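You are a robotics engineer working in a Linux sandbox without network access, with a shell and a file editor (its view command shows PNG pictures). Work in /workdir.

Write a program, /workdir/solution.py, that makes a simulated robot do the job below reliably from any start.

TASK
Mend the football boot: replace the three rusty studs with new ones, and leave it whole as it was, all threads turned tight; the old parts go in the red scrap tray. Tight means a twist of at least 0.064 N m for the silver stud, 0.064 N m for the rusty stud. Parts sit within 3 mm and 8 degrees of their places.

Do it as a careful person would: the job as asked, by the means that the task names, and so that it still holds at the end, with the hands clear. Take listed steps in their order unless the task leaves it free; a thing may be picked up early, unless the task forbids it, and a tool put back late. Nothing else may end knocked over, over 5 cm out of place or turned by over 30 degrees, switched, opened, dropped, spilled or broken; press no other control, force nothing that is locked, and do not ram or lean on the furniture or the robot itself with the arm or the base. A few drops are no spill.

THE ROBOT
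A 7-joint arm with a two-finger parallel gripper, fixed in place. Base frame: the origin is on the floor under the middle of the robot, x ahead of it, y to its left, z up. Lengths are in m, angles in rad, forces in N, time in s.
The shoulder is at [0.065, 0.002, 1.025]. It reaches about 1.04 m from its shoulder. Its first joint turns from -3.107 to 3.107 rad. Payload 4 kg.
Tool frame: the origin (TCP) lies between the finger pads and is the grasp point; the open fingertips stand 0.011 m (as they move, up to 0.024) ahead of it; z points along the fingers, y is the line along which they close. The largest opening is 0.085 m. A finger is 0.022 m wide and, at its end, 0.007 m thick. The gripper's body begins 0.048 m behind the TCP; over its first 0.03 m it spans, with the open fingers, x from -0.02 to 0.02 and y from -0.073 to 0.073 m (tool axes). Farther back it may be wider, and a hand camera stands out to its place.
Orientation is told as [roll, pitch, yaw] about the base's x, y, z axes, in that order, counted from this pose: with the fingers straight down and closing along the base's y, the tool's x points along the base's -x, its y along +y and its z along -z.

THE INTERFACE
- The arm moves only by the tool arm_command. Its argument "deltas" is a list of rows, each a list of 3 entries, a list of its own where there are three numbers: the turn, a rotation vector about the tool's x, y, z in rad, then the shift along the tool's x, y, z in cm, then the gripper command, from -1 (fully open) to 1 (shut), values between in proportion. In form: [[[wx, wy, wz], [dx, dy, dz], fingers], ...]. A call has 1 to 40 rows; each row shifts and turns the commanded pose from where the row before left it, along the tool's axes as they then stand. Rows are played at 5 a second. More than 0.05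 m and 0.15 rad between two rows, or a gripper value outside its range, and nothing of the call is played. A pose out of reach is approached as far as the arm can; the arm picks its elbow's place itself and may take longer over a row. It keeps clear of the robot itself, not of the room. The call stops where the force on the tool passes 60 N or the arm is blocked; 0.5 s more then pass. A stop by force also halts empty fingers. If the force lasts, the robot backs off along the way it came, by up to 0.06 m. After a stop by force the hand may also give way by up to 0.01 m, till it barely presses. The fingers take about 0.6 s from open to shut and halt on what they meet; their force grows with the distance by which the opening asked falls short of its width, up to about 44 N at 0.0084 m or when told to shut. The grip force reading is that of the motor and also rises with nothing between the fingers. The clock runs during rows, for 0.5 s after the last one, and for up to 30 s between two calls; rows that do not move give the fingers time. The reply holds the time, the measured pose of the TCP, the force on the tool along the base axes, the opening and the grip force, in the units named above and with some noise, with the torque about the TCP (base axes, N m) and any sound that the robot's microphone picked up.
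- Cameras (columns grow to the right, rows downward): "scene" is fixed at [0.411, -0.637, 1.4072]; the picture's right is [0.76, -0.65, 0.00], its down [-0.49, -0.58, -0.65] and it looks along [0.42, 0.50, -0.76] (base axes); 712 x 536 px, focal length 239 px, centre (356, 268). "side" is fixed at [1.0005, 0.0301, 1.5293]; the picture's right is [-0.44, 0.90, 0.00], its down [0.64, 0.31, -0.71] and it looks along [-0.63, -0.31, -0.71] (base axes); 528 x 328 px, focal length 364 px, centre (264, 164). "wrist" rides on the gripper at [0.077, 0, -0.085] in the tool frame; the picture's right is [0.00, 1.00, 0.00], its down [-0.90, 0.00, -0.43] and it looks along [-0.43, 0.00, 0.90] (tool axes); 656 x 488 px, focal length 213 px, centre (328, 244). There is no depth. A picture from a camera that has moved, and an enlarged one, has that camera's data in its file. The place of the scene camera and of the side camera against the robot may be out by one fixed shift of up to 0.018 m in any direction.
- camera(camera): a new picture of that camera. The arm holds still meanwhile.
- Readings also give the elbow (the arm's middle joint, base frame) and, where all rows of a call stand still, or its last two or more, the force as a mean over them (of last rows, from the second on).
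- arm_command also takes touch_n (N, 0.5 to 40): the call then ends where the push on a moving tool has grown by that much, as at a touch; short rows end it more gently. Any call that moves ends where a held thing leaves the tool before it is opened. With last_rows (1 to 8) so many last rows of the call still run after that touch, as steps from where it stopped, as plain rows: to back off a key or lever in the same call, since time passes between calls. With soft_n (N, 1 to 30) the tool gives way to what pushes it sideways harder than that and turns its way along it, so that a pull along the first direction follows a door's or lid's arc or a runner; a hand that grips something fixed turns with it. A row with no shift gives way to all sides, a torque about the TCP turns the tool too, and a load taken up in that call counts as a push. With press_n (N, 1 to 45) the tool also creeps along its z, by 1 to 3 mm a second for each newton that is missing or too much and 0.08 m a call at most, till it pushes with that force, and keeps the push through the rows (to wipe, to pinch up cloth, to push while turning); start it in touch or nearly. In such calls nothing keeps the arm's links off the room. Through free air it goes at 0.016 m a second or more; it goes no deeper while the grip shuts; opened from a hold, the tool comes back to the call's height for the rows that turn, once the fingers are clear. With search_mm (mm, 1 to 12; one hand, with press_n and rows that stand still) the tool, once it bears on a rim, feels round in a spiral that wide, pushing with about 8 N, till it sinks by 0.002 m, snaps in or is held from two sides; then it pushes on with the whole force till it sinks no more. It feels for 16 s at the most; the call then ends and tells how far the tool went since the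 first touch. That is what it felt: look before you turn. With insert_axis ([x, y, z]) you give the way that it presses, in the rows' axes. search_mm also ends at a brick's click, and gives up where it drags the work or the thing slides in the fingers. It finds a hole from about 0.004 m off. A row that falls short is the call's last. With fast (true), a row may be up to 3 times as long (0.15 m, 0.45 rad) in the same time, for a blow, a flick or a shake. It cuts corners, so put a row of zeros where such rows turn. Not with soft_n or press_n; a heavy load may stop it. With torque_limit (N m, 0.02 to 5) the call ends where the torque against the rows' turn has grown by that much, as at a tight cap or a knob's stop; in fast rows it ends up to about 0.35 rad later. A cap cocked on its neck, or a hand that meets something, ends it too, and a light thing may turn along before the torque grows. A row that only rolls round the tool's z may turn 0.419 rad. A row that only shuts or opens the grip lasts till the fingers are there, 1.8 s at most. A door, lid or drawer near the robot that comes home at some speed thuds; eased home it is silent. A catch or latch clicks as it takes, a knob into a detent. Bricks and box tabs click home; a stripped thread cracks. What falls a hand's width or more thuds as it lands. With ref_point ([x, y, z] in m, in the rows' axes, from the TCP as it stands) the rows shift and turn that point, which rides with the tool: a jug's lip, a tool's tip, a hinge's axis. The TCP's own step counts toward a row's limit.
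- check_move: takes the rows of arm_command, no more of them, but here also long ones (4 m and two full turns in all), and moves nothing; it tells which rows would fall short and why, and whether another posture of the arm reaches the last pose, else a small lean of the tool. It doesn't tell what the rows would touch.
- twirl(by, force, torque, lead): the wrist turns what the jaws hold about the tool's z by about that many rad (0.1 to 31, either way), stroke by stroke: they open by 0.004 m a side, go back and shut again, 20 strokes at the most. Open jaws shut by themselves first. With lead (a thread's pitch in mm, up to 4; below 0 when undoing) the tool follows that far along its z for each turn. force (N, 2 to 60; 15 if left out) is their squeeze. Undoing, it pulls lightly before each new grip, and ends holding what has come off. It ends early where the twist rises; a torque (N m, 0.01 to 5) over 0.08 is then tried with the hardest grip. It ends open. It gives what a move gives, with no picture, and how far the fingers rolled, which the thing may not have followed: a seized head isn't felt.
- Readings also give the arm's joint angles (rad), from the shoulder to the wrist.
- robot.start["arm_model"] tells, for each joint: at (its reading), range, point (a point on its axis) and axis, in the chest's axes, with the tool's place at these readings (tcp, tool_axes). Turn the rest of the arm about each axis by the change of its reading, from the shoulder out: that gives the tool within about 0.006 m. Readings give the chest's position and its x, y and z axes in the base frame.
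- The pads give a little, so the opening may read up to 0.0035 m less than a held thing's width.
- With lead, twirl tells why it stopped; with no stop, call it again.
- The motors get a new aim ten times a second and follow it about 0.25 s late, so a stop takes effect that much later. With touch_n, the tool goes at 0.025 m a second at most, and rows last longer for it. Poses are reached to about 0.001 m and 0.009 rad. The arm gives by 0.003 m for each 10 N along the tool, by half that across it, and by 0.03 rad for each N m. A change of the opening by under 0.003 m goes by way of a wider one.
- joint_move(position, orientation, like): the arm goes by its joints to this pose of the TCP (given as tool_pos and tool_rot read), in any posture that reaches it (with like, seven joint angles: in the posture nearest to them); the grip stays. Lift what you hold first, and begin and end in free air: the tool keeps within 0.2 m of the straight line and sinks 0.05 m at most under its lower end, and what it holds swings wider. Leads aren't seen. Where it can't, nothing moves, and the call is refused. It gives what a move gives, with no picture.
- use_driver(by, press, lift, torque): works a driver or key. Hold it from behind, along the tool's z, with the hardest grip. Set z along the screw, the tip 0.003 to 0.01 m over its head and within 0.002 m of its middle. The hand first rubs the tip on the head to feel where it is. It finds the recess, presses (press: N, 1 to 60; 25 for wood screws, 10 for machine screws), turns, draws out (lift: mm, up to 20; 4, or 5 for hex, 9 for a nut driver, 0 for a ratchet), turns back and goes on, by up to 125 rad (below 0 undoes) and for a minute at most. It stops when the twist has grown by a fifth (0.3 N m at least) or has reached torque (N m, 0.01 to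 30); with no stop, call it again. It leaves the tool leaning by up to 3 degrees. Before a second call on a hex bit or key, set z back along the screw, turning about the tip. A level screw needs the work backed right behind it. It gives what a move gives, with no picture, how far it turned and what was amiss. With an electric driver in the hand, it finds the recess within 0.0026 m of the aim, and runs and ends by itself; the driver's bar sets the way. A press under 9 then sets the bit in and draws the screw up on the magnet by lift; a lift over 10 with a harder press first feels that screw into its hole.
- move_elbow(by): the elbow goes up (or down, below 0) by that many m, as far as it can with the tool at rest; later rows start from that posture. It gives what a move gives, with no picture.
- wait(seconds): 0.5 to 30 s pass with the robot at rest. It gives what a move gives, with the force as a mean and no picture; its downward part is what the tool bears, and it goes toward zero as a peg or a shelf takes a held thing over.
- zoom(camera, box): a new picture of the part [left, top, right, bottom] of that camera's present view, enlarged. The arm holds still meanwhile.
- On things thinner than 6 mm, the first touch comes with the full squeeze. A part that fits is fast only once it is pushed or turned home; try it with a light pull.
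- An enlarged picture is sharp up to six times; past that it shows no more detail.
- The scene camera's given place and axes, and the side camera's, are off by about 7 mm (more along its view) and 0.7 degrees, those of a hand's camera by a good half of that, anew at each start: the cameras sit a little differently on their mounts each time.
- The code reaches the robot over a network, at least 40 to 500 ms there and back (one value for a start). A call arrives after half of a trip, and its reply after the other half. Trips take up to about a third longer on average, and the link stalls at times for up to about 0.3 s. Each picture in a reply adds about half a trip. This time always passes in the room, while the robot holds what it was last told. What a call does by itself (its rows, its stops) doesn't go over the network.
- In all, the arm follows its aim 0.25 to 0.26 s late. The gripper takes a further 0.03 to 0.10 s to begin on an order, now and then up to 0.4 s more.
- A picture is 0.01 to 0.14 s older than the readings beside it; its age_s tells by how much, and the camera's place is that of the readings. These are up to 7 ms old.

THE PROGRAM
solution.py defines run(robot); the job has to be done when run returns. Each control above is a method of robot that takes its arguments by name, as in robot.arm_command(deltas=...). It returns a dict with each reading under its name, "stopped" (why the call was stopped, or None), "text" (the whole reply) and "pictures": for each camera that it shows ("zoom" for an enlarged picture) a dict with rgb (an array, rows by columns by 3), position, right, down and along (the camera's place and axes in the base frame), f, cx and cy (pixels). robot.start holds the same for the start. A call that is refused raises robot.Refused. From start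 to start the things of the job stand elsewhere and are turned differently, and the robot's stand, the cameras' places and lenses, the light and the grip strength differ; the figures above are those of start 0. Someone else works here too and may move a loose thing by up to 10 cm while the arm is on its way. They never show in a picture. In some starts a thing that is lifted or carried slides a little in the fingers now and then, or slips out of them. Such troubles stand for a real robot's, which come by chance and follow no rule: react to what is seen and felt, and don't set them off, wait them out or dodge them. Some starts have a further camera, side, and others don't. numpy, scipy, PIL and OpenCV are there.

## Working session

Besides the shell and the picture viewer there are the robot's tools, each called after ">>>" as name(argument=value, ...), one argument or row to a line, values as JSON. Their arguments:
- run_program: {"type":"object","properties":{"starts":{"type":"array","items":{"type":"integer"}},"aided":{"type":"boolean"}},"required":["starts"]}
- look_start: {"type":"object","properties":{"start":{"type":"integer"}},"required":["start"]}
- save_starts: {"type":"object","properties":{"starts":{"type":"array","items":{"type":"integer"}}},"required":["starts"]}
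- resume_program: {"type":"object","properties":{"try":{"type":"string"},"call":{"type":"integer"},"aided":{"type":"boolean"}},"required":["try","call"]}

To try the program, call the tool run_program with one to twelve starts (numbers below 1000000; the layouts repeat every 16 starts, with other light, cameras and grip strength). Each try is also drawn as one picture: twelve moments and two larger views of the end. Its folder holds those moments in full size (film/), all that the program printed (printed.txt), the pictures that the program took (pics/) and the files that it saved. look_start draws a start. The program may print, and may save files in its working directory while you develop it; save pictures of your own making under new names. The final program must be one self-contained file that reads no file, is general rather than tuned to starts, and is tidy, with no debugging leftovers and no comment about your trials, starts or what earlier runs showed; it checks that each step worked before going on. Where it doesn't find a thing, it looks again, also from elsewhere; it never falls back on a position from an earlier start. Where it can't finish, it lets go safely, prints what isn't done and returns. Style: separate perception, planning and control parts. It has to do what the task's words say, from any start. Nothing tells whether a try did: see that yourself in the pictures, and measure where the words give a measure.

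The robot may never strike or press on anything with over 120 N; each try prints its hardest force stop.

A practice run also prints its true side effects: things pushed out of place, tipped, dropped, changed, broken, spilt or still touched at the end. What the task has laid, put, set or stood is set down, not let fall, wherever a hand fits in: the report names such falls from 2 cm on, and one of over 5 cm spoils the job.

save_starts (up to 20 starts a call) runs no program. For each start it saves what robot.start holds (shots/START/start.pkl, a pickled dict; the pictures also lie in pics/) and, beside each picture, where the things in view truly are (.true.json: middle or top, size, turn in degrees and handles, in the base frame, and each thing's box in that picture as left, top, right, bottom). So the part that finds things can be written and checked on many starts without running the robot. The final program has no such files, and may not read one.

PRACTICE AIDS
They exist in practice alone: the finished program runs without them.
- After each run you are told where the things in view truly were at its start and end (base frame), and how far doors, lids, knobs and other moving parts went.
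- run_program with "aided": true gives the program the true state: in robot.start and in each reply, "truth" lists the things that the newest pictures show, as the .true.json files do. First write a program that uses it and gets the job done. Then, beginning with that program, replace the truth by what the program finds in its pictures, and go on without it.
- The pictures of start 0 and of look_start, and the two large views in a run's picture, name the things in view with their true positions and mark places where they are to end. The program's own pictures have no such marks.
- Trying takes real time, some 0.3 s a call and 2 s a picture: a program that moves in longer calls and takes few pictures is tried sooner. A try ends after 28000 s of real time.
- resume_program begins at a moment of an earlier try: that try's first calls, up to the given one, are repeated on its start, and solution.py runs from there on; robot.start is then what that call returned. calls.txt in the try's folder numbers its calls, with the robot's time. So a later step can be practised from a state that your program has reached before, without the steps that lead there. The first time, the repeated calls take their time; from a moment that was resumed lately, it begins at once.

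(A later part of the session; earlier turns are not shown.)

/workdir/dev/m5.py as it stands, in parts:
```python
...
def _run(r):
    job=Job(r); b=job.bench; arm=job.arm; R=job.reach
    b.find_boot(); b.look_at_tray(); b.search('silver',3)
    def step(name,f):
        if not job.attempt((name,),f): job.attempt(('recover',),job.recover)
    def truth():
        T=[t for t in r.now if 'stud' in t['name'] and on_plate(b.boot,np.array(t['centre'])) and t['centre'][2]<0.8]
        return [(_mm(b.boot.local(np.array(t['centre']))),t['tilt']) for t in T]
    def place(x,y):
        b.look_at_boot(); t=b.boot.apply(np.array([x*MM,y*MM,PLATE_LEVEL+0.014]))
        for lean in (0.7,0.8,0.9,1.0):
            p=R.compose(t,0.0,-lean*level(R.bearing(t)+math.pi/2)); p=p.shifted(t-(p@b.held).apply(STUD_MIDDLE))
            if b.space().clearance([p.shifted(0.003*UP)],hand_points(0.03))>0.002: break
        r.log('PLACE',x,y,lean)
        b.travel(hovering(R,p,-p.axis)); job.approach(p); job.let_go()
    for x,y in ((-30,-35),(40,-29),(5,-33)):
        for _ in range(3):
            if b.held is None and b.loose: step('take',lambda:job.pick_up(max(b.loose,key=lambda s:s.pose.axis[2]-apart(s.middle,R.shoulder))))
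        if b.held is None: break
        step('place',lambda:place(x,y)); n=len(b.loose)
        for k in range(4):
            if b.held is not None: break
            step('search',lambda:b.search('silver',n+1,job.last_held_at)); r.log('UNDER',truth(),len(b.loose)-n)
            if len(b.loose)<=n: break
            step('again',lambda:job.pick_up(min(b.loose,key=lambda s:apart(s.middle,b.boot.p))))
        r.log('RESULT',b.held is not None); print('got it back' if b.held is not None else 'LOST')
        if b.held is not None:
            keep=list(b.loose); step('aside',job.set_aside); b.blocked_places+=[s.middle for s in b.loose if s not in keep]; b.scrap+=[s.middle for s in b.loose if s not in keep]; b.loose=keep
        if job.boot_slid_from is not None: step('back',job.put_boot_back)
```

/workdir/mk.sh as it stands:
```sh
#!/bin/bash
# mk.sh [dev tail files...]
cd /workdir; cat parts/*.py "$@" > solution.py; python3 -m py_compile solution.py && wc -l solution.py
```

```bash
cd /workdir && sed -i 's/b\.blocked_places/job.blocked_places/' dev/m5.py && cat parts/50_job.py
```

```text
# ======================================================================================
# The job
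# ======================================================================================

@dataclass(frozen=True, eq=False)
class Loose:
    """A stud that has been found lying about, with the low steps that may be around it."""
    pose: Pose
    kind: str
    steps: Steps

    @property
    def middle(self):
        return self.pose.apply(STUD_MIDDLE)


class Bench:
    """What is known of the work bench, and the looks that keep it up to date."""
    EYE_LEVEL = 0.175          # the camera's height over the sockets when it looks round
    EYE_RANGE = 0.7            # places farther than this from the shoulder are seen aslant
    ARM_RANGE = 0.97           # and beyond this nothing can be taken up
    STRIDE = 45 * MM
    CARRYING_STRIDE = 12 * MM

    def __init__(self, arm, reach):
        self.arm = arm
        self.reach = reach
        self.boot = None
        self.board = None          # the boot's pose as it was first found
        self.tray = None
        self.sockets = ["unseen"] * len(SOCKETS)
        self.loose = []
        self.scrap = []
        self.open_places = []
        self.held = None

    def height(self, over_sockets):
        return self.boot.p[2] + over_sockets

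    def socket(self, k):
        return self.boot.apply(SOCKETS[k])

    def studded(self, but=None):
        return [k for k, content in enumerate(self.sockets) if content != "empty" and k != but]

    def space(self, but=None, boot=None):
        """The obstacles, leaving out the stud in one socket or one loose stud; with the boot
        where it stands, or at another pose."""
        blocks = boot_blocks(boot or self.boot, self.studded(but))
        blocks += [stud_block(stud.middle, 11 * MM) for stud in self.loose if stud is not but]
        if self.tray is not None:
            blocks += tray_blocks(self.tray) + [stud_block(place, 11 * MM) for place in self.scrap]
        return Space(blocks, self.height(BOARD_LEVEL) + 30 * MM)

    def travel(self, goal):
        """Moves the hand round the obstacles to a goal; slowly, if it carries a stud."""
        arm = self.arm
        setting = self.reach, self.space(), hand_points(arm.opening, self.held)
        if self.held is not None and in_tray(self.tray, goal.p):
            path = route_into_tray(*setting, self.board, self.tray, arm.pose, goal)
        else:
            path = route(*setting, arm.pose, goal)
        stopped = arm.follow(path, self.STRIDE if self.held is None else self.CARRYING_STRIDE)
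        if stopped:
            raise Trouble(f"a move was stopped: {stopped}")

    def station(self, bearing, radius, lean):
        """A pose high over the bench, with the camera leant away from the robot."""
        point = self.reach.shoulder + radius * level(bearing) + 0.08 * UP
        return self.reach.compose(point, 0.0, -lean * level(bearing + math.pi / 2))

    def straighten(self):
        """Lifts the hand and brings the arm back to its usual posture."""
        arm = self.arm
        bearing = self.reach.bearing(arm.pose.p)
        station = self.station(bearing, 0.5, 0.25)
        arm.follow([self.reach.leant_in(Pose(at_height(arm.pose.p, station.p[2] - 0.08), arm.pose.R))])
        arm.unfold(station, bearing)

    def eye(self, target):
        """The camera's usual place for a look at a target."""
        beyond = max(0.0, apart(target, self.reach.shoulder) - self.EYE_RANGE)
        outward = level(self.reach.bearing(target))
        return at_height(target - beyond * outward, self.height(self.EYE_LEVEL))

    def stand_to_see(self, target, offset=np.zeros(3), spin=None, lean=np.zeros(3)):
        """Brings the camera to its place for a target, moved by an offset; False if it can't."""
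        spin = self.reach.split(self.arm.pose)[0] if spin is None else spin
        eye = self.eye(target)
        pose = viewpoint(self.reach, eye + offset, target, spin, lean + swing(-UP, unit(target - eye)))
        if pose is not None:
            self.travel(pose)
        return pose is not None

    # ---- the boot

    def sweep_for_boot(self):
        """Looks round the robot until the boot shows; returns its rough pose."""
        arm, reach = self.arm, self.reach
        bearing = np.clip(reach.bearing(arm.pose.p), -0.6, 0.6)
        arm.unfold(self.station(bearing, 0.5, 0.25), bearing)
        for radius, lean, span in ((0.5, 0.25, 1.0), (0.55, 0.45, 1.5), (0.42, 0.1, 2.5)):
            stops = [bearing, *np.arange(-span, span + 0.1, 0.5)]
            while stops:
                goal = stops.pop(np.argmin(np.abs(np.subtract(stops, bearing))))
                way = np.linspace(bearing, goal, 2 + int(abs(goal - bearing) / 0.07))
                arm.follow(reach.glide(arm.pose, self.station(bearing, radius, lean))
                           + [self.station(b, radius, lean) for b in way])
                bearing = goal
                boot = spot_boot(arm.picture())
                if boot is not None:
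                    return boot
        raise Trouble("the boot is not to be seen")

    def boot_picture(self, boot=None):
        return self.arm.picture((boot or self.boot).apply(grid([-0.17, 0.17], [-0.08, 0.08])))

    def find_boot(self):
        """Finds the boot, and on it the error with which the camera is mounted."""
        self.boot = self.sweep_for_boot()
        self.stand_to_see(self.boot.p, spin=0.0)
        self.boot = spot_boot(self.arm.picture()) or self.boot
        out = level(self.reach.bearing(self.boot.p))
        left = np.cross(UP, out)
        views = []
        for spin, offset, lean in ((0.0, -0.09 * out, -0.5 * left),
                                   (-1.2, -0.05 * left - 0.03 * out, 0.4 * out - 0.1 * left),
                                   (-2.0, -0.05 * out, 0.0 * out),
                                   (0.0, 0.04 * out, 0.0 * out),
                                   (1.2, 0.05 * left - 0.03 * out, -0.4 * out - 0.1 * left),
                                   (2.0, -0.05 * out, 0.0 * out)):
            if self.stand_to_see(self.boot.p, offset, spin, lean):
                views.append(self.boot_picture())
        fit = calibrate(views, self.boot) if len(views) >= 4 else None
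        if fit is None:
            self.boot = None
            raise Trouble("the boot could not be measured")
        self.boot, self.arm.mount = fit
        self.board = self.boot
        self.sockets = [max(("rusty", "silver", "empty"), key=votes.count) for votes
                        in zip(*(socket_contents(view, self.boot) for view in views))]

    def look_at_boot(self):
        """Brings the boot's pose up to date from above; returns the view, across which it lies."""
        for offset in [np.zeros(3)] + [0.1 * level(a) for a in range(0, 6, 2)]:
            spin = (self.boot.heading - self.reach.bearing(self.boot.p)) % math.pi - math.pi / 2
            if self.stand_to_see(self.boot.p, offset, spin):
                view = self.confirm_boot()
                if view is None and (rough := spot_boot(self.arm.picture())) is not None:
                    view = self.confirm_boot(Pose(at_height(rough.p, self.boot.p[2]), rough.R))
                if view is not None:
                    return view
        raise Trouble("the boot is not where it was")

    def confirm_boot(self, guess=None):
        """Measures the boot about where it was or is guessed to be; returns the view, or None
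        if the boot isn't there."""
        view = self.boot_picture(guess)
        boot, _, share = fit_boot(view, guess or self.boot, self.studded(), self.held)
        if share < 0.6:
            return None
        self.boot = boot
        return view

    def socket_is_filled(self, k):
        """Takes a thorough look at whether a stud stands in a socket."""
        if socket_contents(self.look_at_boot(), self.boot)[k] == "empty":
            return False
        stud = self.inspect(self.socket(k), (SOLE_LEVEL,), but=k)
        return stud is None or stands_in(stud.pose, self.socket(k))

    # ---- the tray

    def look_at_tray(self):
        """Finds the tray, measures it from above and notes the rusty studs in it."""
        board = self.height(BOARD_LEVEL)
        stations = [self.board.apply(np.array([x, y, BOARD_LEVEL]))
                    for x, y in ((-0.25, 0), (0, 0.15), (0, -0.15), (0.3, 0), (-0.4, -0.15))]
        for station in ([] if self.tray is None else [self.tray.p]) + stations:
            if not self.stand_to_see(station, spin=0.0):
                continue
            for tray, _ in red_patches(self.arm.picture(), board)[:2]:
                for _ in range(2):
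                    if not self.stand_to_see(tray.p, spin=0.0):
                        break
                    view = self.arm.picture(tray.apply(grid([-0.11, 0.11], [-0.1, 0.1])))
                    for tray, whole in red_patches(view, board)[:1]:
                        if whole:
                            self.tray, self.scrap = tray, scrap_in_tray(view, tray)
                            return
        raise Trouble("the scrap tray is not to be seen")

    # ---- loose studs

    def inspect(self, place, levels, but=None):
        """Looks at a place from up to three sides; returns the stud that is there, or None."""
        space, views, offsets = self.space(but), [], []
        point = at_height(place, self.height(max(levels)) + 0.012)
        options = [np.zeros(3)] + [r * level(a * math.pi / 4) for r in (0.06, 0.13) for a in range(8)]
        options = [o * (self.eye(point) - point)[2] / 0.28 for o in options]
        options = [o for o in options if space.in_sight(self.eye(point) + o, point)]
        while options and len(views) < 3:
            spread = [min((np.linalg.norm(o - used) for used in offsets), default=0) for o in options]
            offset = options.pop(int(np.argmax(spread)))
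            if self.stand_to_see(point, offset):
                offsets.append(offset)
                views.append(self.arm.picture(point + square(35)[::70, ::70]))
        stud = fit_loose(views, place, [self.height(z) for z in levels]) if len(views) > 1 else None
        if stud is None or looks_like_socket(stud, self.boot):
            return None
        return Loose(stud, stud_kind(views, stud), Steps(views[0], stud, self.height(PLATE_LEVEL)))
< truncated lines 246-413 >
...f self.approach(grasp) and np.linalg.norm(arm.pose.p - grasp.p) > 3 * MM:
            raise Trouble("the hand touched something on its way to a stud")
        arm.shut()
        if not arm.holding:
            raise Trouble("the fingers missed the stud")
        self.failed_grasps.pop()
        self.take(stud.kind, arm.pose.inverse() @ pose)
        self.back_off()
        self.measure_hold()

    def hover_to_place(self, attitude, places, most_tilt):
        """Carries the stud over the best of some places; returns it and the hand's heading."""
        bench = self.bench
        plan = plan_placement(self.reach, bench.space(), self.arm.pose, bench.held, attitude,
                              places, most_tilt)
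        if plan is not None:
            pose = resting_pose(self.reach, bench.held, attitude, plan[1], plan[0])
            bench.travel(hovering(self.reach, pose, UP))
            self.measure_hold()
        return plan

    def lower(self, attitude, place, heading):
        """Lowers the held stud till it touches; returns how far over the place that was."""
        pose = resting_pose(self.reach, self.bench.held, attitude, heading, place)
        close = hovering(self.reach, pose, UP, 4 * MM)
        if not self.approach(close):
            self.arm.settle(close)
            self.check_hold()
            if not self.approach(pose.shifted(-10 * MM * UP), 1 * MM):
                self.check_hold()
                raise Trouble("there was nothing to set the stud on")
        self.check_hold()
        return self.arm.pose.p[2] - pose.p[2]

    def set_aside(self):
        """Stands the held stud on the open board or, failing that, lays or sets it down there."""
        bench = self.bench
        space = bench.space()
        places = sorted((place for place in bench.open_places if space.distance(place + 0.01 * UP) > 0.04
                         and all(apart(place, other) > 0.05 for other in self.blocked_places)),
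                        key=lambda place: apart(place, self.arm.pose.p))[:120]
        for attitude in ["upright"] * (slant(bench.held) < STANDING_LEAN + 0.1) + ["lying", "as held"]:
            plan = self.hover_to_place(attitude, places, 0.02)
            if plan is not None:
                if self.lower(attitude, *plan) > 5 * MM:
                    self.blocked_places.append(plan[0])
                    raise Trouble("something is in the way on the board")
                self.let_go()
                return bench.note(bench.inspect(plan[0], (BOARD_LEVEL,)))
        raise Trouble("there is no room to set a stud down")

    # ---- making room

    def slide_boot(self, place):
        """Takes the boot by its waist and slides it over the board to a place."""
        arm, bench = self.arm, self.bench
        grasp = boot_grasp(self.reach, bench.boot)
        arm.open()
        bench.travel(hovering(self.reach, grasp, UP))
        arm.settle(hovering(self.reach, grasp, UP))
        if self.approach(grasp):
            raise Trouble("the hand touched something on its way to the boot")
        try:
            arm.shut()
            if abs(arm.opening - WAIST_WIDTH) > 10 * MM:
                raise Trouble("the fingers missed the boot")
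            arm.follow([place @ bench.boot.inverse() @ grasp], 4 * MM, touch_n=self.MOST_PUSH)
            bench.boot = bench.boot.shifted(at_height(arm.pose.p - grasp.p, 0.0))
        finally:
            arm.open()
        self.back_off(UP)
        bench.look_at_boot()
        if apart(bench.boot.p, place.p) > self.NEAR_ENOUGH:
            raise Trouble("the boot did not slide to its place")

    def make_room(self, stud):
        """Slides the boot aside, if that lets the hand get at a stud."""
        bench = self.bench
        for place in boot_places(self.reach, bench.boot, bench.board, bench.tray,
                                 [other.middle for other in bench.loose]):
            if self.grasp_for(stud, place):
                self.boot_slid_from = self.boot_slid_from or bench.boot
                return self.slide_boot(place)

    def put_boot_back(self):
        self.bench.look_at_boot()
        if apart(self.bench.boot.p, self.boot_slid_from.p) > self.NEAR_ENOUGH:
            self.slide_boot(self.boot_slid_from)
        self.boot_slid_from = None

    # ---- turning

    def hover_over_socket(self, k):
        """Brings the open hand over a socket; returns whether a stud stands in it."""
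        arm, bench = self.arm, self.bench
        arm.open(APPROACH_OPENING)
        sure = False
        for _ in range(3):
            bench.travel(hovering(self.reach, turning_pose(self.reach, bench.socket(k)), UP))
            if not bench.confirm_boot():
                bench.look_at_boot()
            elif sure or stud_in_socket(arm.picture(bench.socket(k) + 2 * STUD), bench.socket(k)):
                return True
            elif not (sure := bench.socket_is_filled(k)):
                return False
        raise Trouble("the boot is not where it was")

    def empty_socket(self, k):
        """Notes that the stud has left a socket; returns its kind."""
        bench = self.bench
        kind = "rusty" if bench.sockets[k] == "rusty" else "silver"
        self.removed += kind == "rusty"
        bench.sockets[k], self.last_held_at = "empty", bench.socket(k)
        return kind

    def turn_stud(self, k, angle, force, **limits):
        """Centres the hand on the stud in a socket and turns it for a while; returns how far
        the fingers rolled and why they stopped.  The hand ends over the socket, with the
        stud if that has come off."""
        arm = self.arm
        if not self.hover_over_socket(k):
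            raise Trouble(f"a {self.empty_socket(k)} stud has fallen from its socket")
        pose = turning_pose(self.reach, self.bench.socket(k))
        arm.settle(hovering(self.reach, pose, UP))
        if self.approach(pose) and arm.pose.p[2] > pose.p[2] + 2 * MM:
            raise Trouble("the hand touched something on its way to a socket")
        arm.settle(pose)
        rolled, why = arm.twirl(angle, force, **limits)
        if "still held" in why:
            arm.shut()
            self.take(self.empty_socket(k), Pose(fingertip(arm.opening) * UP, FINGERS_DOWN))
        self.back_off(UP)
        arm.unwind()
        return rolled, why

    def unscrew(self, k):
        self.bench.look_at_boot()
        for _ in range(5):
            self.turn_stud(k, -24.0, 30)
            if self.bench.held is not None:
                return self.measure_hold()
        raise Trouble("a stud does not come off")

    def tighten(self, k):
        """Turns a stud until it resists with the tightening torque.  One that binds early,
        or never, has not taken its thread and has to come out again."""
        sockets = self.bench.sockets
        for _ in range(6):
            rolled, why = self.turn_stud(k, 24.0, 15, torque=self.TIGHTENING_TORQUE)
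            self.still_to_turn[k] -= rolled
            if "torque asked for" in why and self.still_to_turn[k] < THREAD_TURN / 4:
                sockets[k] = "tight"
                return
            if self.still_to_turn[k] < -THREAD_TURN:
                break
        sockets[k] = "cocked"
        raise Trouble("a stud does not go home")

    # ---- the old studs

    def scrap(self):
        """Sets the rusty stud in the hand down in the tray, away from the others."""
        arm, bench = self.arm, self.bench
        if self.misses_with_hold:
            bench.look_at_tray()
        places = tray_places(bench.tray, bench.board, bench.scrap + self.blocked_places)
        plan = (self.hover_to_place("as held", places[:3], 0.4)
                or self.hover_to_place("as held", places, 0.4))
        if plan is None:
            raise Trouble("the tray is out of reach")
        if not tray_is_there(arm.picture(), bench.tray):
            raise Trouble("the tray is no longer where it was seen")
        if self.lower("as held", *plan) > 12 * MM:
            self.blocked_places.append(plan[0])
            raise Trouble("something is in the way in the tray")
        self.let_go()
        bench.look_at_tray()

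    def retrieve(self):
        """Takes up a rusty stud that has gone astray, unless it turns up in the tray."""
        bench = self.bench
        if not bench.at_large("rusty"):
            bench.look_at_tray()
            if len(bench.scrap) >= self.removed:
                return
            bench.search("rusty", 1, self.last_held_at)
        if not bench.at_large("rusty"):
            raise NotFound("a rusty stud is not to be found")
        self.pick_up(bench.at_large("rusty")[0])

    # ---- the new studs

    def fetch(self):
        """Takes up a new stud: one that is on the boot first, then the ones that stand."""
        bench = self.bench
        wanted = bench.sockets.count("empty")
        if len(bench.at_large("silver")) < wanted:
            bench.search("silver", wanted, self.last_held_at)
        studs = sorted(bench.at_large("silver"),
                       key=lambda stud: (stud.middle[2] < bench.height(SOLE_LEVEL), -stud.pose.axis[2]))
        if not studs:
            raise NotFound("no new stud is to be found")
        self.pick_up(studs[self.failures["fetch", wanted] // 2 % len(studs)])

    def bring_new(self):
        """Sets the new stud in the hand into a socket, or down where it can be taken better."""
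        bench = self.bench
        if ready_for_socket(bench.held) and self.misses_with_hold < 3:
            if self.misses_with_hold:
                bench.look_at_boot()
            empty = [k for k, content in enumerate(bench.sockets) if content == "empty"]
            for k in sorted(empty, key=lambda k: -apart(bench.socket(k), self.reach.shoulder)):
                plan = self.hover_to_place("upright", [bench.socket(k)], 0.06)
                if plan is not None:
                    return self.insert(k, plan[1])
        self.set_aside()

    def insert(self, k, heading):
        arm, bench = self.arm, self.bench
        if not bench.confirm_boot():
            raise Trouble("the boot is not where it was")
        if self.lower("upright", bench.socket(k), heading) > 3 * MM:
            raise Trouble("something is in the way over a socket")
        self.measure_hold()
        if apart((arm.pose @ bench.held).apply(-SHANK_LENGTH * UP), bench.socket(k)) > 1.6 * MM:
            raise Trouble("the stud has missed its socket")
        bench.sockets[k], self.still_to_turn[k] = "started", THREAD_TURN
        self.let_go()

    # ---- the whole

    def take_stock(self):
        self.bench.look_at_tray()
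        self.bench.search("silver", self.bench.sockets.count("rusty"))

    def review(self):
        """Looks the finished work over, which leaves the hand clear of it."""
        bench = self.bench
        bench.look_at_tray()
        for k, content in enumerate(socket_contents(bench.look_at_boot(), bench.boot)):
            if content == "empty" and bench.sockets[k] != "empty" and not bench.socket_is_filled(k):
                self.empty_socket(k)
        self.reviewed = True

    def steps_due(self):
        """The steps that are still to do, the most pressing first: (name, action) pairs."""
        bench = self.bench

        def for_sockets(content, action):
            return [((action.__name__, k), functools.partial(action, k))
                    for k in range(len(SOCKETS)) if bench.sockets[k] == content]

        empty, astray = bench.sockets.count("empty"), self.removed - len(bench.scrap)
        if bench.boot is None:
            return [(("find the boot",), bench.find_boot)]
        if bench.tray is None:
            return [(("take stock",), self.take_stock)]
        if bench.held is not None:
            return [(("scrap", self.removed), self.scrap) if self.held_kind == "rusty"
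                    else (("set in", empty), self.bring_new)]
        lying_about = tuple(len(bench.at_large(kind)) for kind in ("rusty", "silver"))
        return ([(("retrieve", astray, *lying_about), self.retrieve)] * (astray > 0)
                + for_sockets("started", self.tighten)
                + for_sockets("cocked", self.unscrew)
                + for_sockets("rusty", self.unscrew)
                + [(("fetch", empty), self.fetch)] * (empty > 0)
                + for_sockets("silver", self.tighten)
                + [(("put the boot back",), self.put_boot_back)] * (self.boot_slid_from is not None)
                + [(("review",), self.review)] * (not self.reviewed))

    def recover(self):
        """Frees the hand after a step has gone wrong, and notes if the stud has left it."""
        arm, bench = self.arm, self.bench
        self.misses_with_hold += 1
        if bench.held is not None and not arm.holding:
            bench.held, self.last_held_at = None, arm.pose.p
        if bench.held is None:
            arm.open(max(arm.opening, APPROACH_OPENING))
        if bench.boot is not None and arm.pose.p[2] < bench.height(0.06):
            self.back_off()
        if arm.strained:
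            bench.straighten()

    def put_down_here(self):
        """Lowers the held stud onto whatever is under it."""
        pose = self.arm.pose
        self.approach(Pose(at_height(pose.p, self.bench.height(TABLE_LEVEL)), pose.R))
        self.let_go()

    def attempt(self, name, action):
        """Carries out a step; returns whether it worked."""
        try:
            action()
        except (Trouble, self.arm.robot.Refused, ValueError, IndexError, cv2.error) as trouble:
            self.failures[name] += getattr(trouble, "weight", 1)
            print(f"{name[0]}: {trouble}")
            return False
        return True

    def left_undone(self):
        sockets = self.bench.sockets
        counts = {"sockets not seen": sockets.count("unseen"),
                  "rusty studs still in the boot": sockets.count("rusty"),
                  "empty sockets": sockets.count("empty"),
                  "studs not found tight": sum(map(sockets.count, ("started", "cocked", "silver"))),
                  "old studs not seen in the tray": self.removed - len(self.bench.scrap),
                  "things not put back": int(self.boot_slid_from is not None)}
        return [f"{what}: {count}" for what, count in counts.items() if count > 0]

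    def run(self):
        for _ in range(100):
            due = [step for step in self.steps_due() if self.failures[step[0]] < self.ATTEMPTS]
            if not due:
                break
            self.reviewed = False
            if not self.attempt(*due[0]):
                self.attempt(("recover",), self.recover)
        for way in (self.set_aside, self.put_down_here):
            if self.bench.held is not None and not self.attempt(("let go",), way):
                self.attempt(("recover",), self.recover)
        undone = self.left_undone()
        print("Not done - " + "; ".join(undone) if undone else "The boot is mended.")


def run(robot):
    Job(robot).run()
```

```bash
cd /workdir && cat dev/rec.py dev/j1.py st.sh lg.sh
```

```text
import pickle, time, traceback
class Rec:
    """dev wrapper: logs calls, keeps the truth and the picture numbers"""
    def __init__(s,robot):
        s.r=robot; s.start=robot.start; s.Refused=robot.Refused; s.n=0; s.f=open('log.txt','w'); s.truth={}; s.pics=[]; s.tag=''; s.last=robot.start; s.note(robot.start)
    def note(s,o):
        if o.get('truth') is not None: s.now=o['truth']
    def log(s,*a): print(*a,file=s.f,flush=True)
    def __getattr__(s,name):
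        fn=getattr(s.r,name)
        def call(**kw):
            s.n+=1; t=time.time()
            try: o=fn(**kw)
            except Exception as e: s.log(s.n,name,'EXC',e); raise
            s.note(o)
            k={a:(len(b) if a=='deltas' else np.round(b,3).tolist() if not isinstance(b,str) else b) for a,b in kw.items()}
            if o.get('pictures'):
                for c,p in o['pictures'].items(): s.pics.append(dict(n=s.n,tag=s.tag,pic={a:b for a,b in p.items() if a!='rgb'},jpg=cv2.imencode('.png',np.asarray(p['rgb']))[1],p=s.last['tool_pos'],rot=s.last['tool_rot'],w=s.last['grip_width'],truth=o.get('truth')))
                s.log(s.n,name,s.tag,k)
            else:
                s.last=o if 'tool_pos' in o else s.last
                extra=[l for l in o['text'].split('\n') if not l.startswith(('chest','elbow','joint angles','joints allow','clock','tool_','wrist_f','torque','grip','truth'))]
                s.log(s.n,name,k,'t',o.get('clock'),o.get('tool_pos'),o.get('tool_rot'),'w',o.get('grip_width'),'F',o.get('wrist_force'),'T',o.get('torque'),'q',o.get('joint angles'),' ; '.join(extra)[:400])
            return o
        return call
    def save(s,**kw): pickle.dump(dict(pics=s.pics,**kw),open('rec.pkl','wb'))
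def _wrap(cls,name,r,show=None):
    fn=getattr(cls,name) if cls else globals()[name]
    def w(*a,**k):
        old=r.tag
        if cls: r.tag=name; r.log('>>',name,[np.round(x,3).tolist() if isinstance(x,(np.ndarray,float,int)) else x if isinstance(x,str) else '' for x in a[1:]])
        t=time.process_time()
        try: o=fn(*a,**k)
        except Trouble as e: r.log('!!',name,e); raise
        finally: r.tag=old
        if show: r.log('  =',name,show(o,*a),'%.1fs'%(time.process_time()-t))
        return o
    w.__name__=name
    setattr(cls,name,w) if cls else globals().__setitem__(name,w)
def _mm(v): return np.round(np.array(v)*1000,1).tolist()
def instrument(r):
    def near(p):
        T=[t for t in getattr(r,'now',[]) if 'stud' in t['name']]
        if not T: return ''
        t=min(T,key=lambda t:np.linalg.norm(np.array(t['centre'])-p)); return f"true {t['name'][0]} d={_mm(p-t['centre'])} tilt {t['tilt']}"
    def st(s): return f"{_mm(s.apply(STUD_MIDDLE))} tilt {math.degrees(angle_between(s.axis,UP)):.1f} {near(s.apply(STUD_MIDDLE))}"
    for n in 'find_boot look_at_boot look_at_tray inspect search socket_is_filled'.split(): _wrap(Bench,n,r)
    _wrap(None,'scrap_in_tray',r,lambda o,v,t:[_mm(t.local(p)[:2]) for p in o])
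    for n in 'measure_hold pick_up hover_over_socket unscrew scrap retrieve fetch bring_new set_aside insert tighten recover let_go review slide_boot make_room put_boot_back'.split(): _wrap(Job,n,r)
    _play=Arm.play
    def play(s,poses,**k):
        o=_play(s,poses,**k); m=poses[-1].inverse()@s.pose; r.log('   e',_mm(m.p),_mm(turn_vector(m.R)),o[:20] if o else ''); return o
    Arm.play=play
    _wrap(Job,'lower',r,lambda o,*a:_mm(o))
    _wrap(None,'calibrate',r,lambda o,v,*a:o and (len(v),_mm(o[0].p),round(math.degrees(o[0].heading),1),_mm(o[1])))
    def sc(v,s):
        sh=square(12)[::2,::2].reshape(-1,3); a=np.linalg.norm(sh,axis=1); S=np.array([stud_scores(x,stud_cues(x,s.p),s,sh) for x in v])
        return S[:,a.argmin()].mean(),np.percentile(S[:,a>4*MM],95,axis=1).mean()
    _wrap(None,'is_stud',r,lambda o,v,s:"%s %d views %.2f chance %.2f %s"%(o,len(v),*sc(v,s),st(s)))
    _wrap(None,'fit_again',r,lambda o,v,s:f"{o[1]:.2f} moved {_mm(o[0].p-s.p)} {st(o[0])}")
    _wrap(None,'fit_held',r,lambda o,v,h:f"{o[1]:.2f} p {_mm(o[0].p)} was {_mm(h.p)} slant {slant(o[0]):.3f} was {slant(h):.3f} {st(v.tool@o[0])}")
    _wrap(None,'stud_in_socket',r,lambda o,v,s:f"{o} {near(s+0.008*UP)}")
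    _wrap(Bench,'survey',r,lambda o,*a:f"{len(o[0])} views {len(o[1])} spots "+' '.join(str(_mm(p[:2])) for p in o[1][:6]))
    _wrap(None,'fit_boot',r,lambda o,v,b,*a:f"{o[2]:.2f} n {len(o[1][0])} moved {_mm(o[0].p-b.p)} {math.degrees(wrap(o[0].heading-b.heading)):.2f} at {_mm(o[0].p)}")
    _wrap(None,'plan_grasp',r,lambda g,R,sp,s,steps,*a:g and (lambda o:f"{'END' if g[0] is ENDWISE else 'ASKEW' if g[0] is ASKEW else ''} lean {angle_between(o.axis,-UP):.2f} held {_mm((o.inverse()@s).p)} q {np.round(R.wrist(o),2)} clear {sp.clearance([o],hand_points(g[0].opening))*1000:.0f} step {steps.clearance(o.apply(finger_ends(g[0])))*1000:.0f} spare {R.spare(o)*1000:.0f}")(g[1]))
    _wrap(None,'plan_placement',r,lambda o,*a:o and (a[4],_mm(o[0]),round(o[1],2)))
_run=run
def run(robot):
    r=Rec(robot); instrument(r)
    try: _run(r)
    except Exception: traceback.print_exc(); r.log(traceback.format_exc())
    r.save(boot=(np.zeros(3),0),mount=np.zeros(6))
#!/bin/bash
# st.sh run : story of a run (steps, fits, troubles)
grep -E "^(>> (unscrew|scrap|retrieve|fetch|bring_new|set_aside|insert|tighten|let_go|review)|DROP|!! |  = (plan_grasp|lower|scrap_in_tray|is_stud True [23]|fit_again|fit_held))" runs/$1/log.txt | awk '/^!!/{if(prev)next; prev=1; print; next}{prev=0; print}' | sed -e 's/\.[0-9]\([],]\)/\1/g; s/, / /g; s/ [0-9.]*s$//; s/ \[\]$//; s/^  = //; s/views //; s/ q \[[^]]*\]//' | cut -c1-${2:-120}
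#!/bin/bash
# lg.sh run from to : compact log
sed -n "/^$2 /,/^$3 /p" runs/$1/log.txt | sed -e "s/arm_command {'deltas': /mv{/; s/ zoom \([a-z_]*\) .*/ zoom/; s/ camera \([a-z_]*\) .*/ cam/; s/mean force: \[[^]]*\]//; s/out of reach, approached as far as the arm can/OOR/; s/; the commanded pose is now the measured one//; s/'touch_n': 3.0/T/; s/, / /g" | { if [ -z "$4" ]; then sed -e 's/ q \[[^]]*\]//; s/ F \[[^]]*\]//'; else cat; fi; } | cut -c1-260
```

```bash
cd /workdir && sed -n 195,385p parts/50_job.py
```

```text
    def inspect(self, place, levels, but=None):
        """Looks at a place from up to three sides; returns the stud that is there, or None."""
        space, views, offsets = self.space(but), [], []
        point = at_height(place, self.height(max(levels)) + 0.012)
        options = [np.zeros(3)] + [r * level(a * math.pi / 4) for r in (0.06, 0.13) for a in range(8)]
        options = [o * (self.eye(point) - point)[2] / 0.28 for o in options]
        options = [o for o in options if space.in_sight(self.eye(point) + o, point)]
        while options and len(views) < 3:
            spread = [min((np.linalg.norm(o - used) for used in offsets), default=0) for o in options]
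            offset = options.pop(int(np.argmax(spread)))
            if self.stand_to_see(point, offset):
                offsets.append(offset)
                views.append(self.arm.picture(point + square(35)[::70, ::70]))
        stud = fit_loose(views, place, [self.height(z) for z in levels]) if len(views) > 1 else None
        if stud is None or looks_like_socket(stud, self.boot):
            return None
        return Loose(stud, stud_kind(views, stud), Steps(views[0], stud, self.height(PLATE_LEVEL)))

    def note(self, stud):
        if stud is not None and not (stud.kind == "rusty" and in_tray(self.tray, stud.middle)):
            self.loose = [s for s in self.loose if apart(s.middle, stud.middle) > 15 * MM] + [stud]

    def at_large(self, kind):
        return [stud for stud in self.loose if stud.kind == kind]

    def survey(self, stations, kind, near, offsets=np.zeros((1, 3))):
        """Pictures the bench at some stations, with the camera moved by each of the offsets.
        Returns the views, and the places in them where a stud may be: the likeliest first,
        given that it is sought near a place."""
        views, spots = [], []
        for station, offset in itertools.product(stations, offsets):
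            middle = at_height(station, self.height(BOARD_LEVEL + 0.018))
            places = middle + grid(np.arange(-175, 176) * MM, np.arange(-130, 131) * MM) @ self.boot.R.T
            if self.stand_to_see(middle, offset, 0.0, swing(UP, unit(offset + 0.3 * UP))):
                view = self.arm.picture(places[::130, ::175])
                views.append(view)
                spots += [(strength / (0.5 + apart(place, near)), place)
                          for strength, place in stud_spots(view, places, kind)
                          if apart(place, self.reach.shoulder) < self.ARM_RANGE
                          and not behind_sole(view, self.boot, place)]
        return views, [place for _, place in sorted(spots, key=lambda spot: -spot[0])]

    def peer_under_boot(self, kind, near):
        """Pictures the plate aslant from both sides; returns the places on it where a stud may be."""
        _, places = self.survey([self.boot.p], kind, near, np.outer([-0.15, 0.15], self.boot.R[:, 1]))
        return [place for place in places if on_plate(self.boot, place)]

    def stations(self, xs, ys):
        """A zigzag over a lattice along the board, as far as the arm can get at it."""
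        rows = [self.board.apply(row)[::(-1) ** k] for k, row in enumerate(grid(xs, ys))]
        return [p for p in np.vstack(rows) if 0.3 < apart(p, self.reach.shoulder) < self.ARM_RANGE + 0.05
                and abs(wrap(self.reach.bearing(p) - self.reach.bearing(self.boot.p))) < 1.2]

    def search(self, kind, wanted, near=None):
        """Looks for loose studs until so many are known: if a place is given, on the boot,
        near that place and under the boot; then on the board, then all around."""
        tried = []

        def follow_up(places, most, levels=(TABLE_LEVEL, BOARD_LEVEL, PLATE_LEVEL)):
            """Inspects places that are new; returns whether enough studs are known."""
            most += len(tried)
            for place in places:
                if len(self.at_large(kind)) >= wanted or len(tried) >= most:
                    break
                known = self.scrap + [stud.middle for stud in self.at_large(kind)]
                if (all(apart(place, other) > 12 * MM for other in tried)
                        and all(apart(place, other) > 16 * MM for other in known)):
                    tried.append(place)
                    self.note(self.inspect(place, levels))
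            return len(self.at_large(kind)) >= wanted

        if near is None:
            near = self.boot.p
        else:
            strays = strays_on_sole(self.look_at_boot(), self.boot, self.studded())
            if follow_up(strays, 6, (SOLE_LEVEL,)):
                return
            tried.clear()
            side = self.boot.R[:, 1] * math.copysign(0.06, self.boot.local(near)[1])
            if (follow_up(self.survey([near + side], kind, near)[1], 5)
                    or follow_up(self.peer_under_boot(kind, near), 5)):
                return
        views, places = self.survey(self.stations((-0.25, 0.05, 0.35), (-0.125, 0.105)), kind, near)
        self.open_places = open_places(views, self.boot)
        if not follow_up(places, 12):
            around = self.stations((-0.4, -0.1, 0.2, 0.5), (-0.45, -0.225, 0.0, 0.225, 0.45))
            follow_up(self.survey(around, kind, near)[1], 25)


class Job:
    """The steps of the repair, and which of them comes next."""
    TIGHTENING_TORQUE = 0.13   # well over what counts as tight, well under what does harm
    MOST_PUSH = 35.0           # with which the boot is slid over the board
    NEAR_ENOUGH = 12 * MM      # to where it is to stand
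    ATTEMPTS = 8

    def __init__(self, robot):
        self.arm = Arm(robot)
        self.reach = Reach(robot.start)
        self.backward_reach = BackwardReach(robot.start)
        self.bench = Bench(self.arm, self.reach)
        self.held_kind = None
        self.last_held_at = None
        self.misses_with_hold = 0
        self.removed = 0
        self.still_to_turn = collections.defaultdict(float)
        self.reviewed = False
        self.boot_slid_from = None
        self.failed_grasps = []
        self.blocked_places = []
        self.failures = collections.Counter()

    # ---- handling

    def approach(self, goal, stride=4 * MM):
        """Feels its way to a nearby pose; returns whether something stopped it.
        A touch counts when it is felt twice at the same place."""
        arm, touched_at = self.arm, None
        for _ in range(4):
            if not arm.feel(self.reach.glide(arm.pose, goal, 0.012), stride):
                return False
            if touched_at is not None and np.linalg.norm(arm.pose.p - touched_at) < 1.5 * MM:
                break
            touched_at, stride = arm.pose.p, min(stride, 2 * MM)
        return True

    def back_off(self, direction=None):
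        pose = self.arm.pose
        goal = hovering(self.reach, pose, -pose.axis if direction is None else direction)
        self.arm.follow(self.reach.glide(pose, goal, 0.008))

    def take(self, kind, held):
        """Notes that the fingers have shut on a stud."""
        self.bench.held, self.held_kind = in_jaws(held, self.arm.opening), kind
        self.last_held_at, self.misses_with_hold = self.arm.pose.p, 0

    def check_hold(self):
        if not self.arm.holding:
            raise Trouble("the stud has slipped out of the fingers")

    def measure_hold(self):
        """Looks how the stud sits between the fingers now."""
        bench = self.bench
        self.check_hold()
        if not lengthwise(bench.held):
            view = self.arm.picture(self.arm.pose.apply(bench.held.apply(2 * STUD)))
            held, score = fit_held(view, bench.held)
            if score > 0.3:
                bench.held = held

    def let_go(self):
        self.arm.open(grip_of(self.bench.held).opening)
        self.bench.held, self.last_held_at = None, self.arm.pose.p
        self.back_off()

    def grasp_for(self, stud, boot):
        """The grip and the pose for a loose stud if the boot stands at this pose; or None."""
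        bench = self.bench
        pose = stud.pose.shifted((boot.p - bench.boot.p) * on_plate(bench.boot, stud.middle))
        failed = [grasp for grasp in self.failed_grasps if apart(grasp.p, stud.middle) < 0.03]
        case = bench.space(stud, boot), pose, stud.steps, stud.kind == "silver", failed
        return plan_grasp(self.reach, *case) or plan_grasp(self.backward_reach, *case)

    def pick_up(self, stud):
        arm, bench = self.arm, self.bench
        if apart(stud.middle, bench.boot.p) < 0.25:
            bench.look_at_boot()
        try:
            plan = self.grasp_for(stud, bench.boot)
            if plan is None:
                self.make_room(stud)
                raise Trouble("a stud lay where the hand could not get at it")
            grip, grasp = plan
            self.failed_grasps.append(grasp)
            arm.open(grip.opening)
            bench.travel(hovering(self.reach, grasp, -grasp.axis))
        finally:
            bench.loose.remove(stud)
            self.last_held_at = stud.middle
        pose, score = fit_again(arm.picture(stud.middle + square(25)[::50, ::50]), stud.pose)
        if score < 0.3:
            raise Trouble("a stud is no longer where it was seen")
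        grasp = grasp.shifted(pose.p - stud.pose.p)
        arm.settle(hovering(self.reach, grasp, -grasp.axis))
        if self.approach(grasp) and np.linalg.norm(arm.pose.p - grasp.p) > 3 * MM:
            raise Trouble("the hand touched something on its way to a stud")
        arm.shut()
        if not arm.holding:
            raise Trouble("the fingers missed the stud")
        self.failed_grasps.pop()
        self.take(stud.kind, arm.pose.inverse() @ pose)
```

```bash
cd /workdir && ./mk.sh dev/rec.py dev/j1.py dev/m5.py
```

```text
2305 solution.py
```

>>> run_program(
  starts=[46,40,45,35],
  aided=true,
)

```text
start 46: the program ran to its end; ended at 474 s after 240 calls; force stops 0; side effects: none; picture: runs/028_start46/film.png
truly, at the start (base frame, m): silver stud middle [0.3, -0.564, 0.766], turned -162.0 degrees; silver stud middle [0.425, -0.649, 0.766], turned 90.0 degrees; silver stud middle [0.344, -0.67, 0.766], turned -65.0 degrees; silver stud middle [0.51, -0.472, 0.887], turned -135.0 degrees; silver stud middle [0.614, -0.312, 0.887], turned -135.0 degrees; silver stud middle [0.643, -0.34, 0.887], turned -135.0 degrees; rusty stud middle [0.515, -0.397, 0.887], turned -135.0 degrees; rusty stud middle [0.558, -0.44, 0.887], turned -135.0 degrees; rusty stud middle [0.481, -0.443, 0.887], turned -135.0 degrees; scrap tray top [0.728, -0.198, 0.758], turned -135.0 degrees
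truly, at the end (base frame, m): silver stud middle [0.529, -0.246, 0.763], turned 107.0 degrees; silver stud middle [0.485, -0.287, 0.766], turned 130.0 degrees; silver stud middle [0.453, -0.344, 0.763], turned -15.0 degrees; silver stud middle [0.51, -0.472, 0.887], turned -135.0 degrees; silver stud middle [0.614, -0.312, 0.887], turned -135.0 degrees; silver stud middle [0.643, -0.34, 0.887], turned -135.0 degrees; rusty stud middle [0.515, -0.397, 0.887], turned -135.0 degrees; rusty stud middle [0.558, -0.44, 0.887], turned -135.0 degrees; rusty stud middle [0.481, -0.443, 0.887], turned -135.0 degrees; scrap tray top [0.728, -0.198, 0.758], turned -135.0 degrees; football boot middle [0.562, -0.392, 0.817], turned -135.0 degrees; boot kit board middle [0.548, -0.378, 0.752], turned -135.0 degrees; red scrap tray middle [0.728, -0.198, 0.768], turned -135.0 degrees
again: a stud is no longer where it was seen
got it back
again: a stud is no longer where it was seen
got it back
got it back

start 40: the program ran to its end; ended at 663 s after 331 calls; force stops 0; side effects: none; picture: runs/028_start40/film.png
truly, at the start (base frame, m): silver stud middle [0.356, -0.347, 0.766], turned 166.0 degrees; silver stud middle [0.462, -0.288, 0.766], turned 2.0 degrees; silver stud middle [0.349, -0.586, 0.766], turned 159.0 degrees; silver stud middle [0.439, -0.472, 0.887], turned -135.0 degrees; silver stud middle [0.544, -0.312, 0.887], turned -135.0 degrees; silver stud middle [0.572, -0.34, 0.887], turned -135.0 degrees; rusty stud middle [0.445, -0.397, 0.887], turned -135.0 degrees; rusty stud middle [0.488, -0.44, 0.887], turned -135.0 degrees; rusty stud middle [0.411, -0.443, 0.887], turned -135.0 degrees; scrap tray top [0.658, -0.198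, 0.758], turned -135.0 degrees; football boot middle [0.491, -0.392, 0.817], turned -135.0 degrees; boot kit board middle [0.477, -0.378, 0.752], turned -135.0 degrees
truly, at the end (base frame, m): silver stud middle [0.413, -0.315, 0.766], turned 47.0 degrees; silver stud middle [0.443, -0.401, 0.776], turned -148.0 degrees; silver stud middle [0.442, -0.259, 0.766], turned 102.0 degrees; silver stud middle [0.439, -0.472, 0.887], turned -135.0 degrees; silver stud middle [0.544, -0.312, 0.887], turned -135.0 degrees; silver stud middle [0.572, -0.34, 0.887], turned -135.0 degrees; rusty stud middle [0.445, -0.397, 0.887], turned -135.0 degrees; rusty stud middle [0.488, -0.44, 0.887], turned -135.0 degrees; rusty stud middle [0.411, -0.443, 0.887], turned -135.0 degrees; scrap tray top [0.658, -0.198, 0.758], turned -135.0 degrees; red scrap tray middle [0.658, -0.198, 0.768], turned -135.0 degrees; football boot middle [0.491, -0.392, 0.817], turned -135.0 degrees; boot kit board middle [0.477, -0.378, 0.752], turned -135.0 degrees
got it back
LOST
got it back

start 45: the program ran to its end; ended at 866 s after 449 calls; force stops 0; side effects: none; picture: runs/028_start45/film.png
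truly, at the start (base frame, m): silver stud middle [0.383, -0.473, 0.766], turned -83.0 degrees; silver stud middle [0.276, -0.568, 0.766], turned 17.0 degrees; silver stud middle [0.263, -0.67, 0.766], turned -154.0 degrees; silver stud middle [0.474, -0.578, 0.887], turned -135.0 degrees; silver stud middle [0.579, -0.418, 0.887], turned -135.0 degrees; silver stud middle [0.607, -0.446, 0.887], turned -135.0 degrees; rusty stud middle [0.48, -0.503, 0.887], turned -135.0 degrees; rusty stud middle [0.523, -0.546, 0.887], turned -135.0 degrees; rusty stud middle [0.446, -0.549, 0.887], turned -135.0 degrees; scrap tray top [0.693, -0.304, 0.758], turned -135.0 degrees
truly, at the end (base frame, m): silver stud middle [0.473, -0.265, 0.749], turned -107.0 degrees; silver stud middle [0.476, -0.512, 0.776], turned 42.0 degrees; silver stud middle [0.539, -0.385, 0.763], turned -4.0 degrees; silver stud middle [0.474, -0.578, 0.887], turned -135.0 degrees; silver stud middle [0.579, -0.418, 0.887], turned -135.0 degrees; silver stud middle [0.607, -0.446, 0.887], turned -135.0 degrees; rusty stud middle [0.48, -0.503, 0.887], turned -135.0 degrees; rusty stud middle [0.523, -0.546, 0.887], turned -135.0 degrees; rusty stud middle [0.446, -0.549, 0.887], turned -135.0 degrees; scrap tray top [0.693, -0.304, 0.758], turned -135.0 degrees; football boot middle [0.527, -0.498, 0.817], turned -135.0 degrees; boot kit board middle [0.513, -0.484, 0.752], turned -135.0 degrees; red scrap tray middle [0.693, -0.304, 0.768], turned -135.0 degrees
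again: a stud is no longer where it was seen
again: a stud is no longer where it was seen
got it back
LOST
again: a stud is no longer where it was seen
got it back
aside: a move was stopped: stopped in row 28: the held thing left the tool; the commanded pose is now the measured one

start 35: the program ran to its end; ended at 543 s after 222 calls; force stops 0; side effects: none; picture: runs/028_start35/film.png
truly, at the start (base frame, m): silver stud middle [0.16, -0.534, 0.752], turned 11.0 degrees; silver stud middle [0.351, -0.543, 0.766], turned 47.0 degrees; silver stud middle [0.442, -0.507, 0.766], turned -22.0 degrees; silver stud middle [0.439, -0.401, 0.887], turned -135.0 degrees; silver stud middle [0.544, -0.241, 0.887], turned -135.0 degrees; silver stud middle [0.572, -0.269, 0.887], turned -135.0 degrees; rusty stud middle [0.445, -0.326, 0.887], turned -135.0 degrees; rusty stud middle [0.488, -0.369, 0.887], turned -135.0 degrees; rusty stud middle [0.411, -0.373, 0.887], turned -135.0 degrees; scrap tray top [0.658, -0.127, 0.758], turned -135.0 degrees; football boot middle [0.491, -0.322, 0.817], turned -135.0 degrees
truly, at the end (base frame, m): silver stud middle [0.414, -0.216, 0.766], turned 152.0 degrees; silver stud middle [0.442, -0.341, 0.776], turned 61.0 degrees; silver stud middle [0.383, -0.272, 0.766], turned -40.0 degrees; silver stud middle [0.442, -0.405, 0.887], turned -134.0 degrees; silver stud middle [0.543, -0.243, 0.887], turned -134.0 degrees; silver stud middle [0.572, -0.271, 0.887], turned -134.0 degrees; rusty stud middle [0.446, -0.33, 0.887], turned -134.0 degrees; rusty stud middle [0.49, -0.372, 0.887], turned -134.0 degrees; rusty stud middle [0.413, -0.377, 0.887], turned -134.0 degrees; scrap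 tray top [0.658, -0.127, 0.758], turned -135.0 degrees; football boot middle [0.492, -0.325, 0.817], turned -134.0 degrees; boot kit board middle [0.477, -0.308, 0.752], turned -135.0 degrees; red scrap tray middle [0.658, -0.127, 0.768], turned -135.0 degrees
place: a move was stopped: the arm fell short of a pose
recover: it found no way there; nothing moved
got it back
search: a move was stopped: the arm fell short of a pose
LOST
again: a move was stopped: the arm fell short of a pose
again: a stud lay where the hand could not get at it
got it back
```

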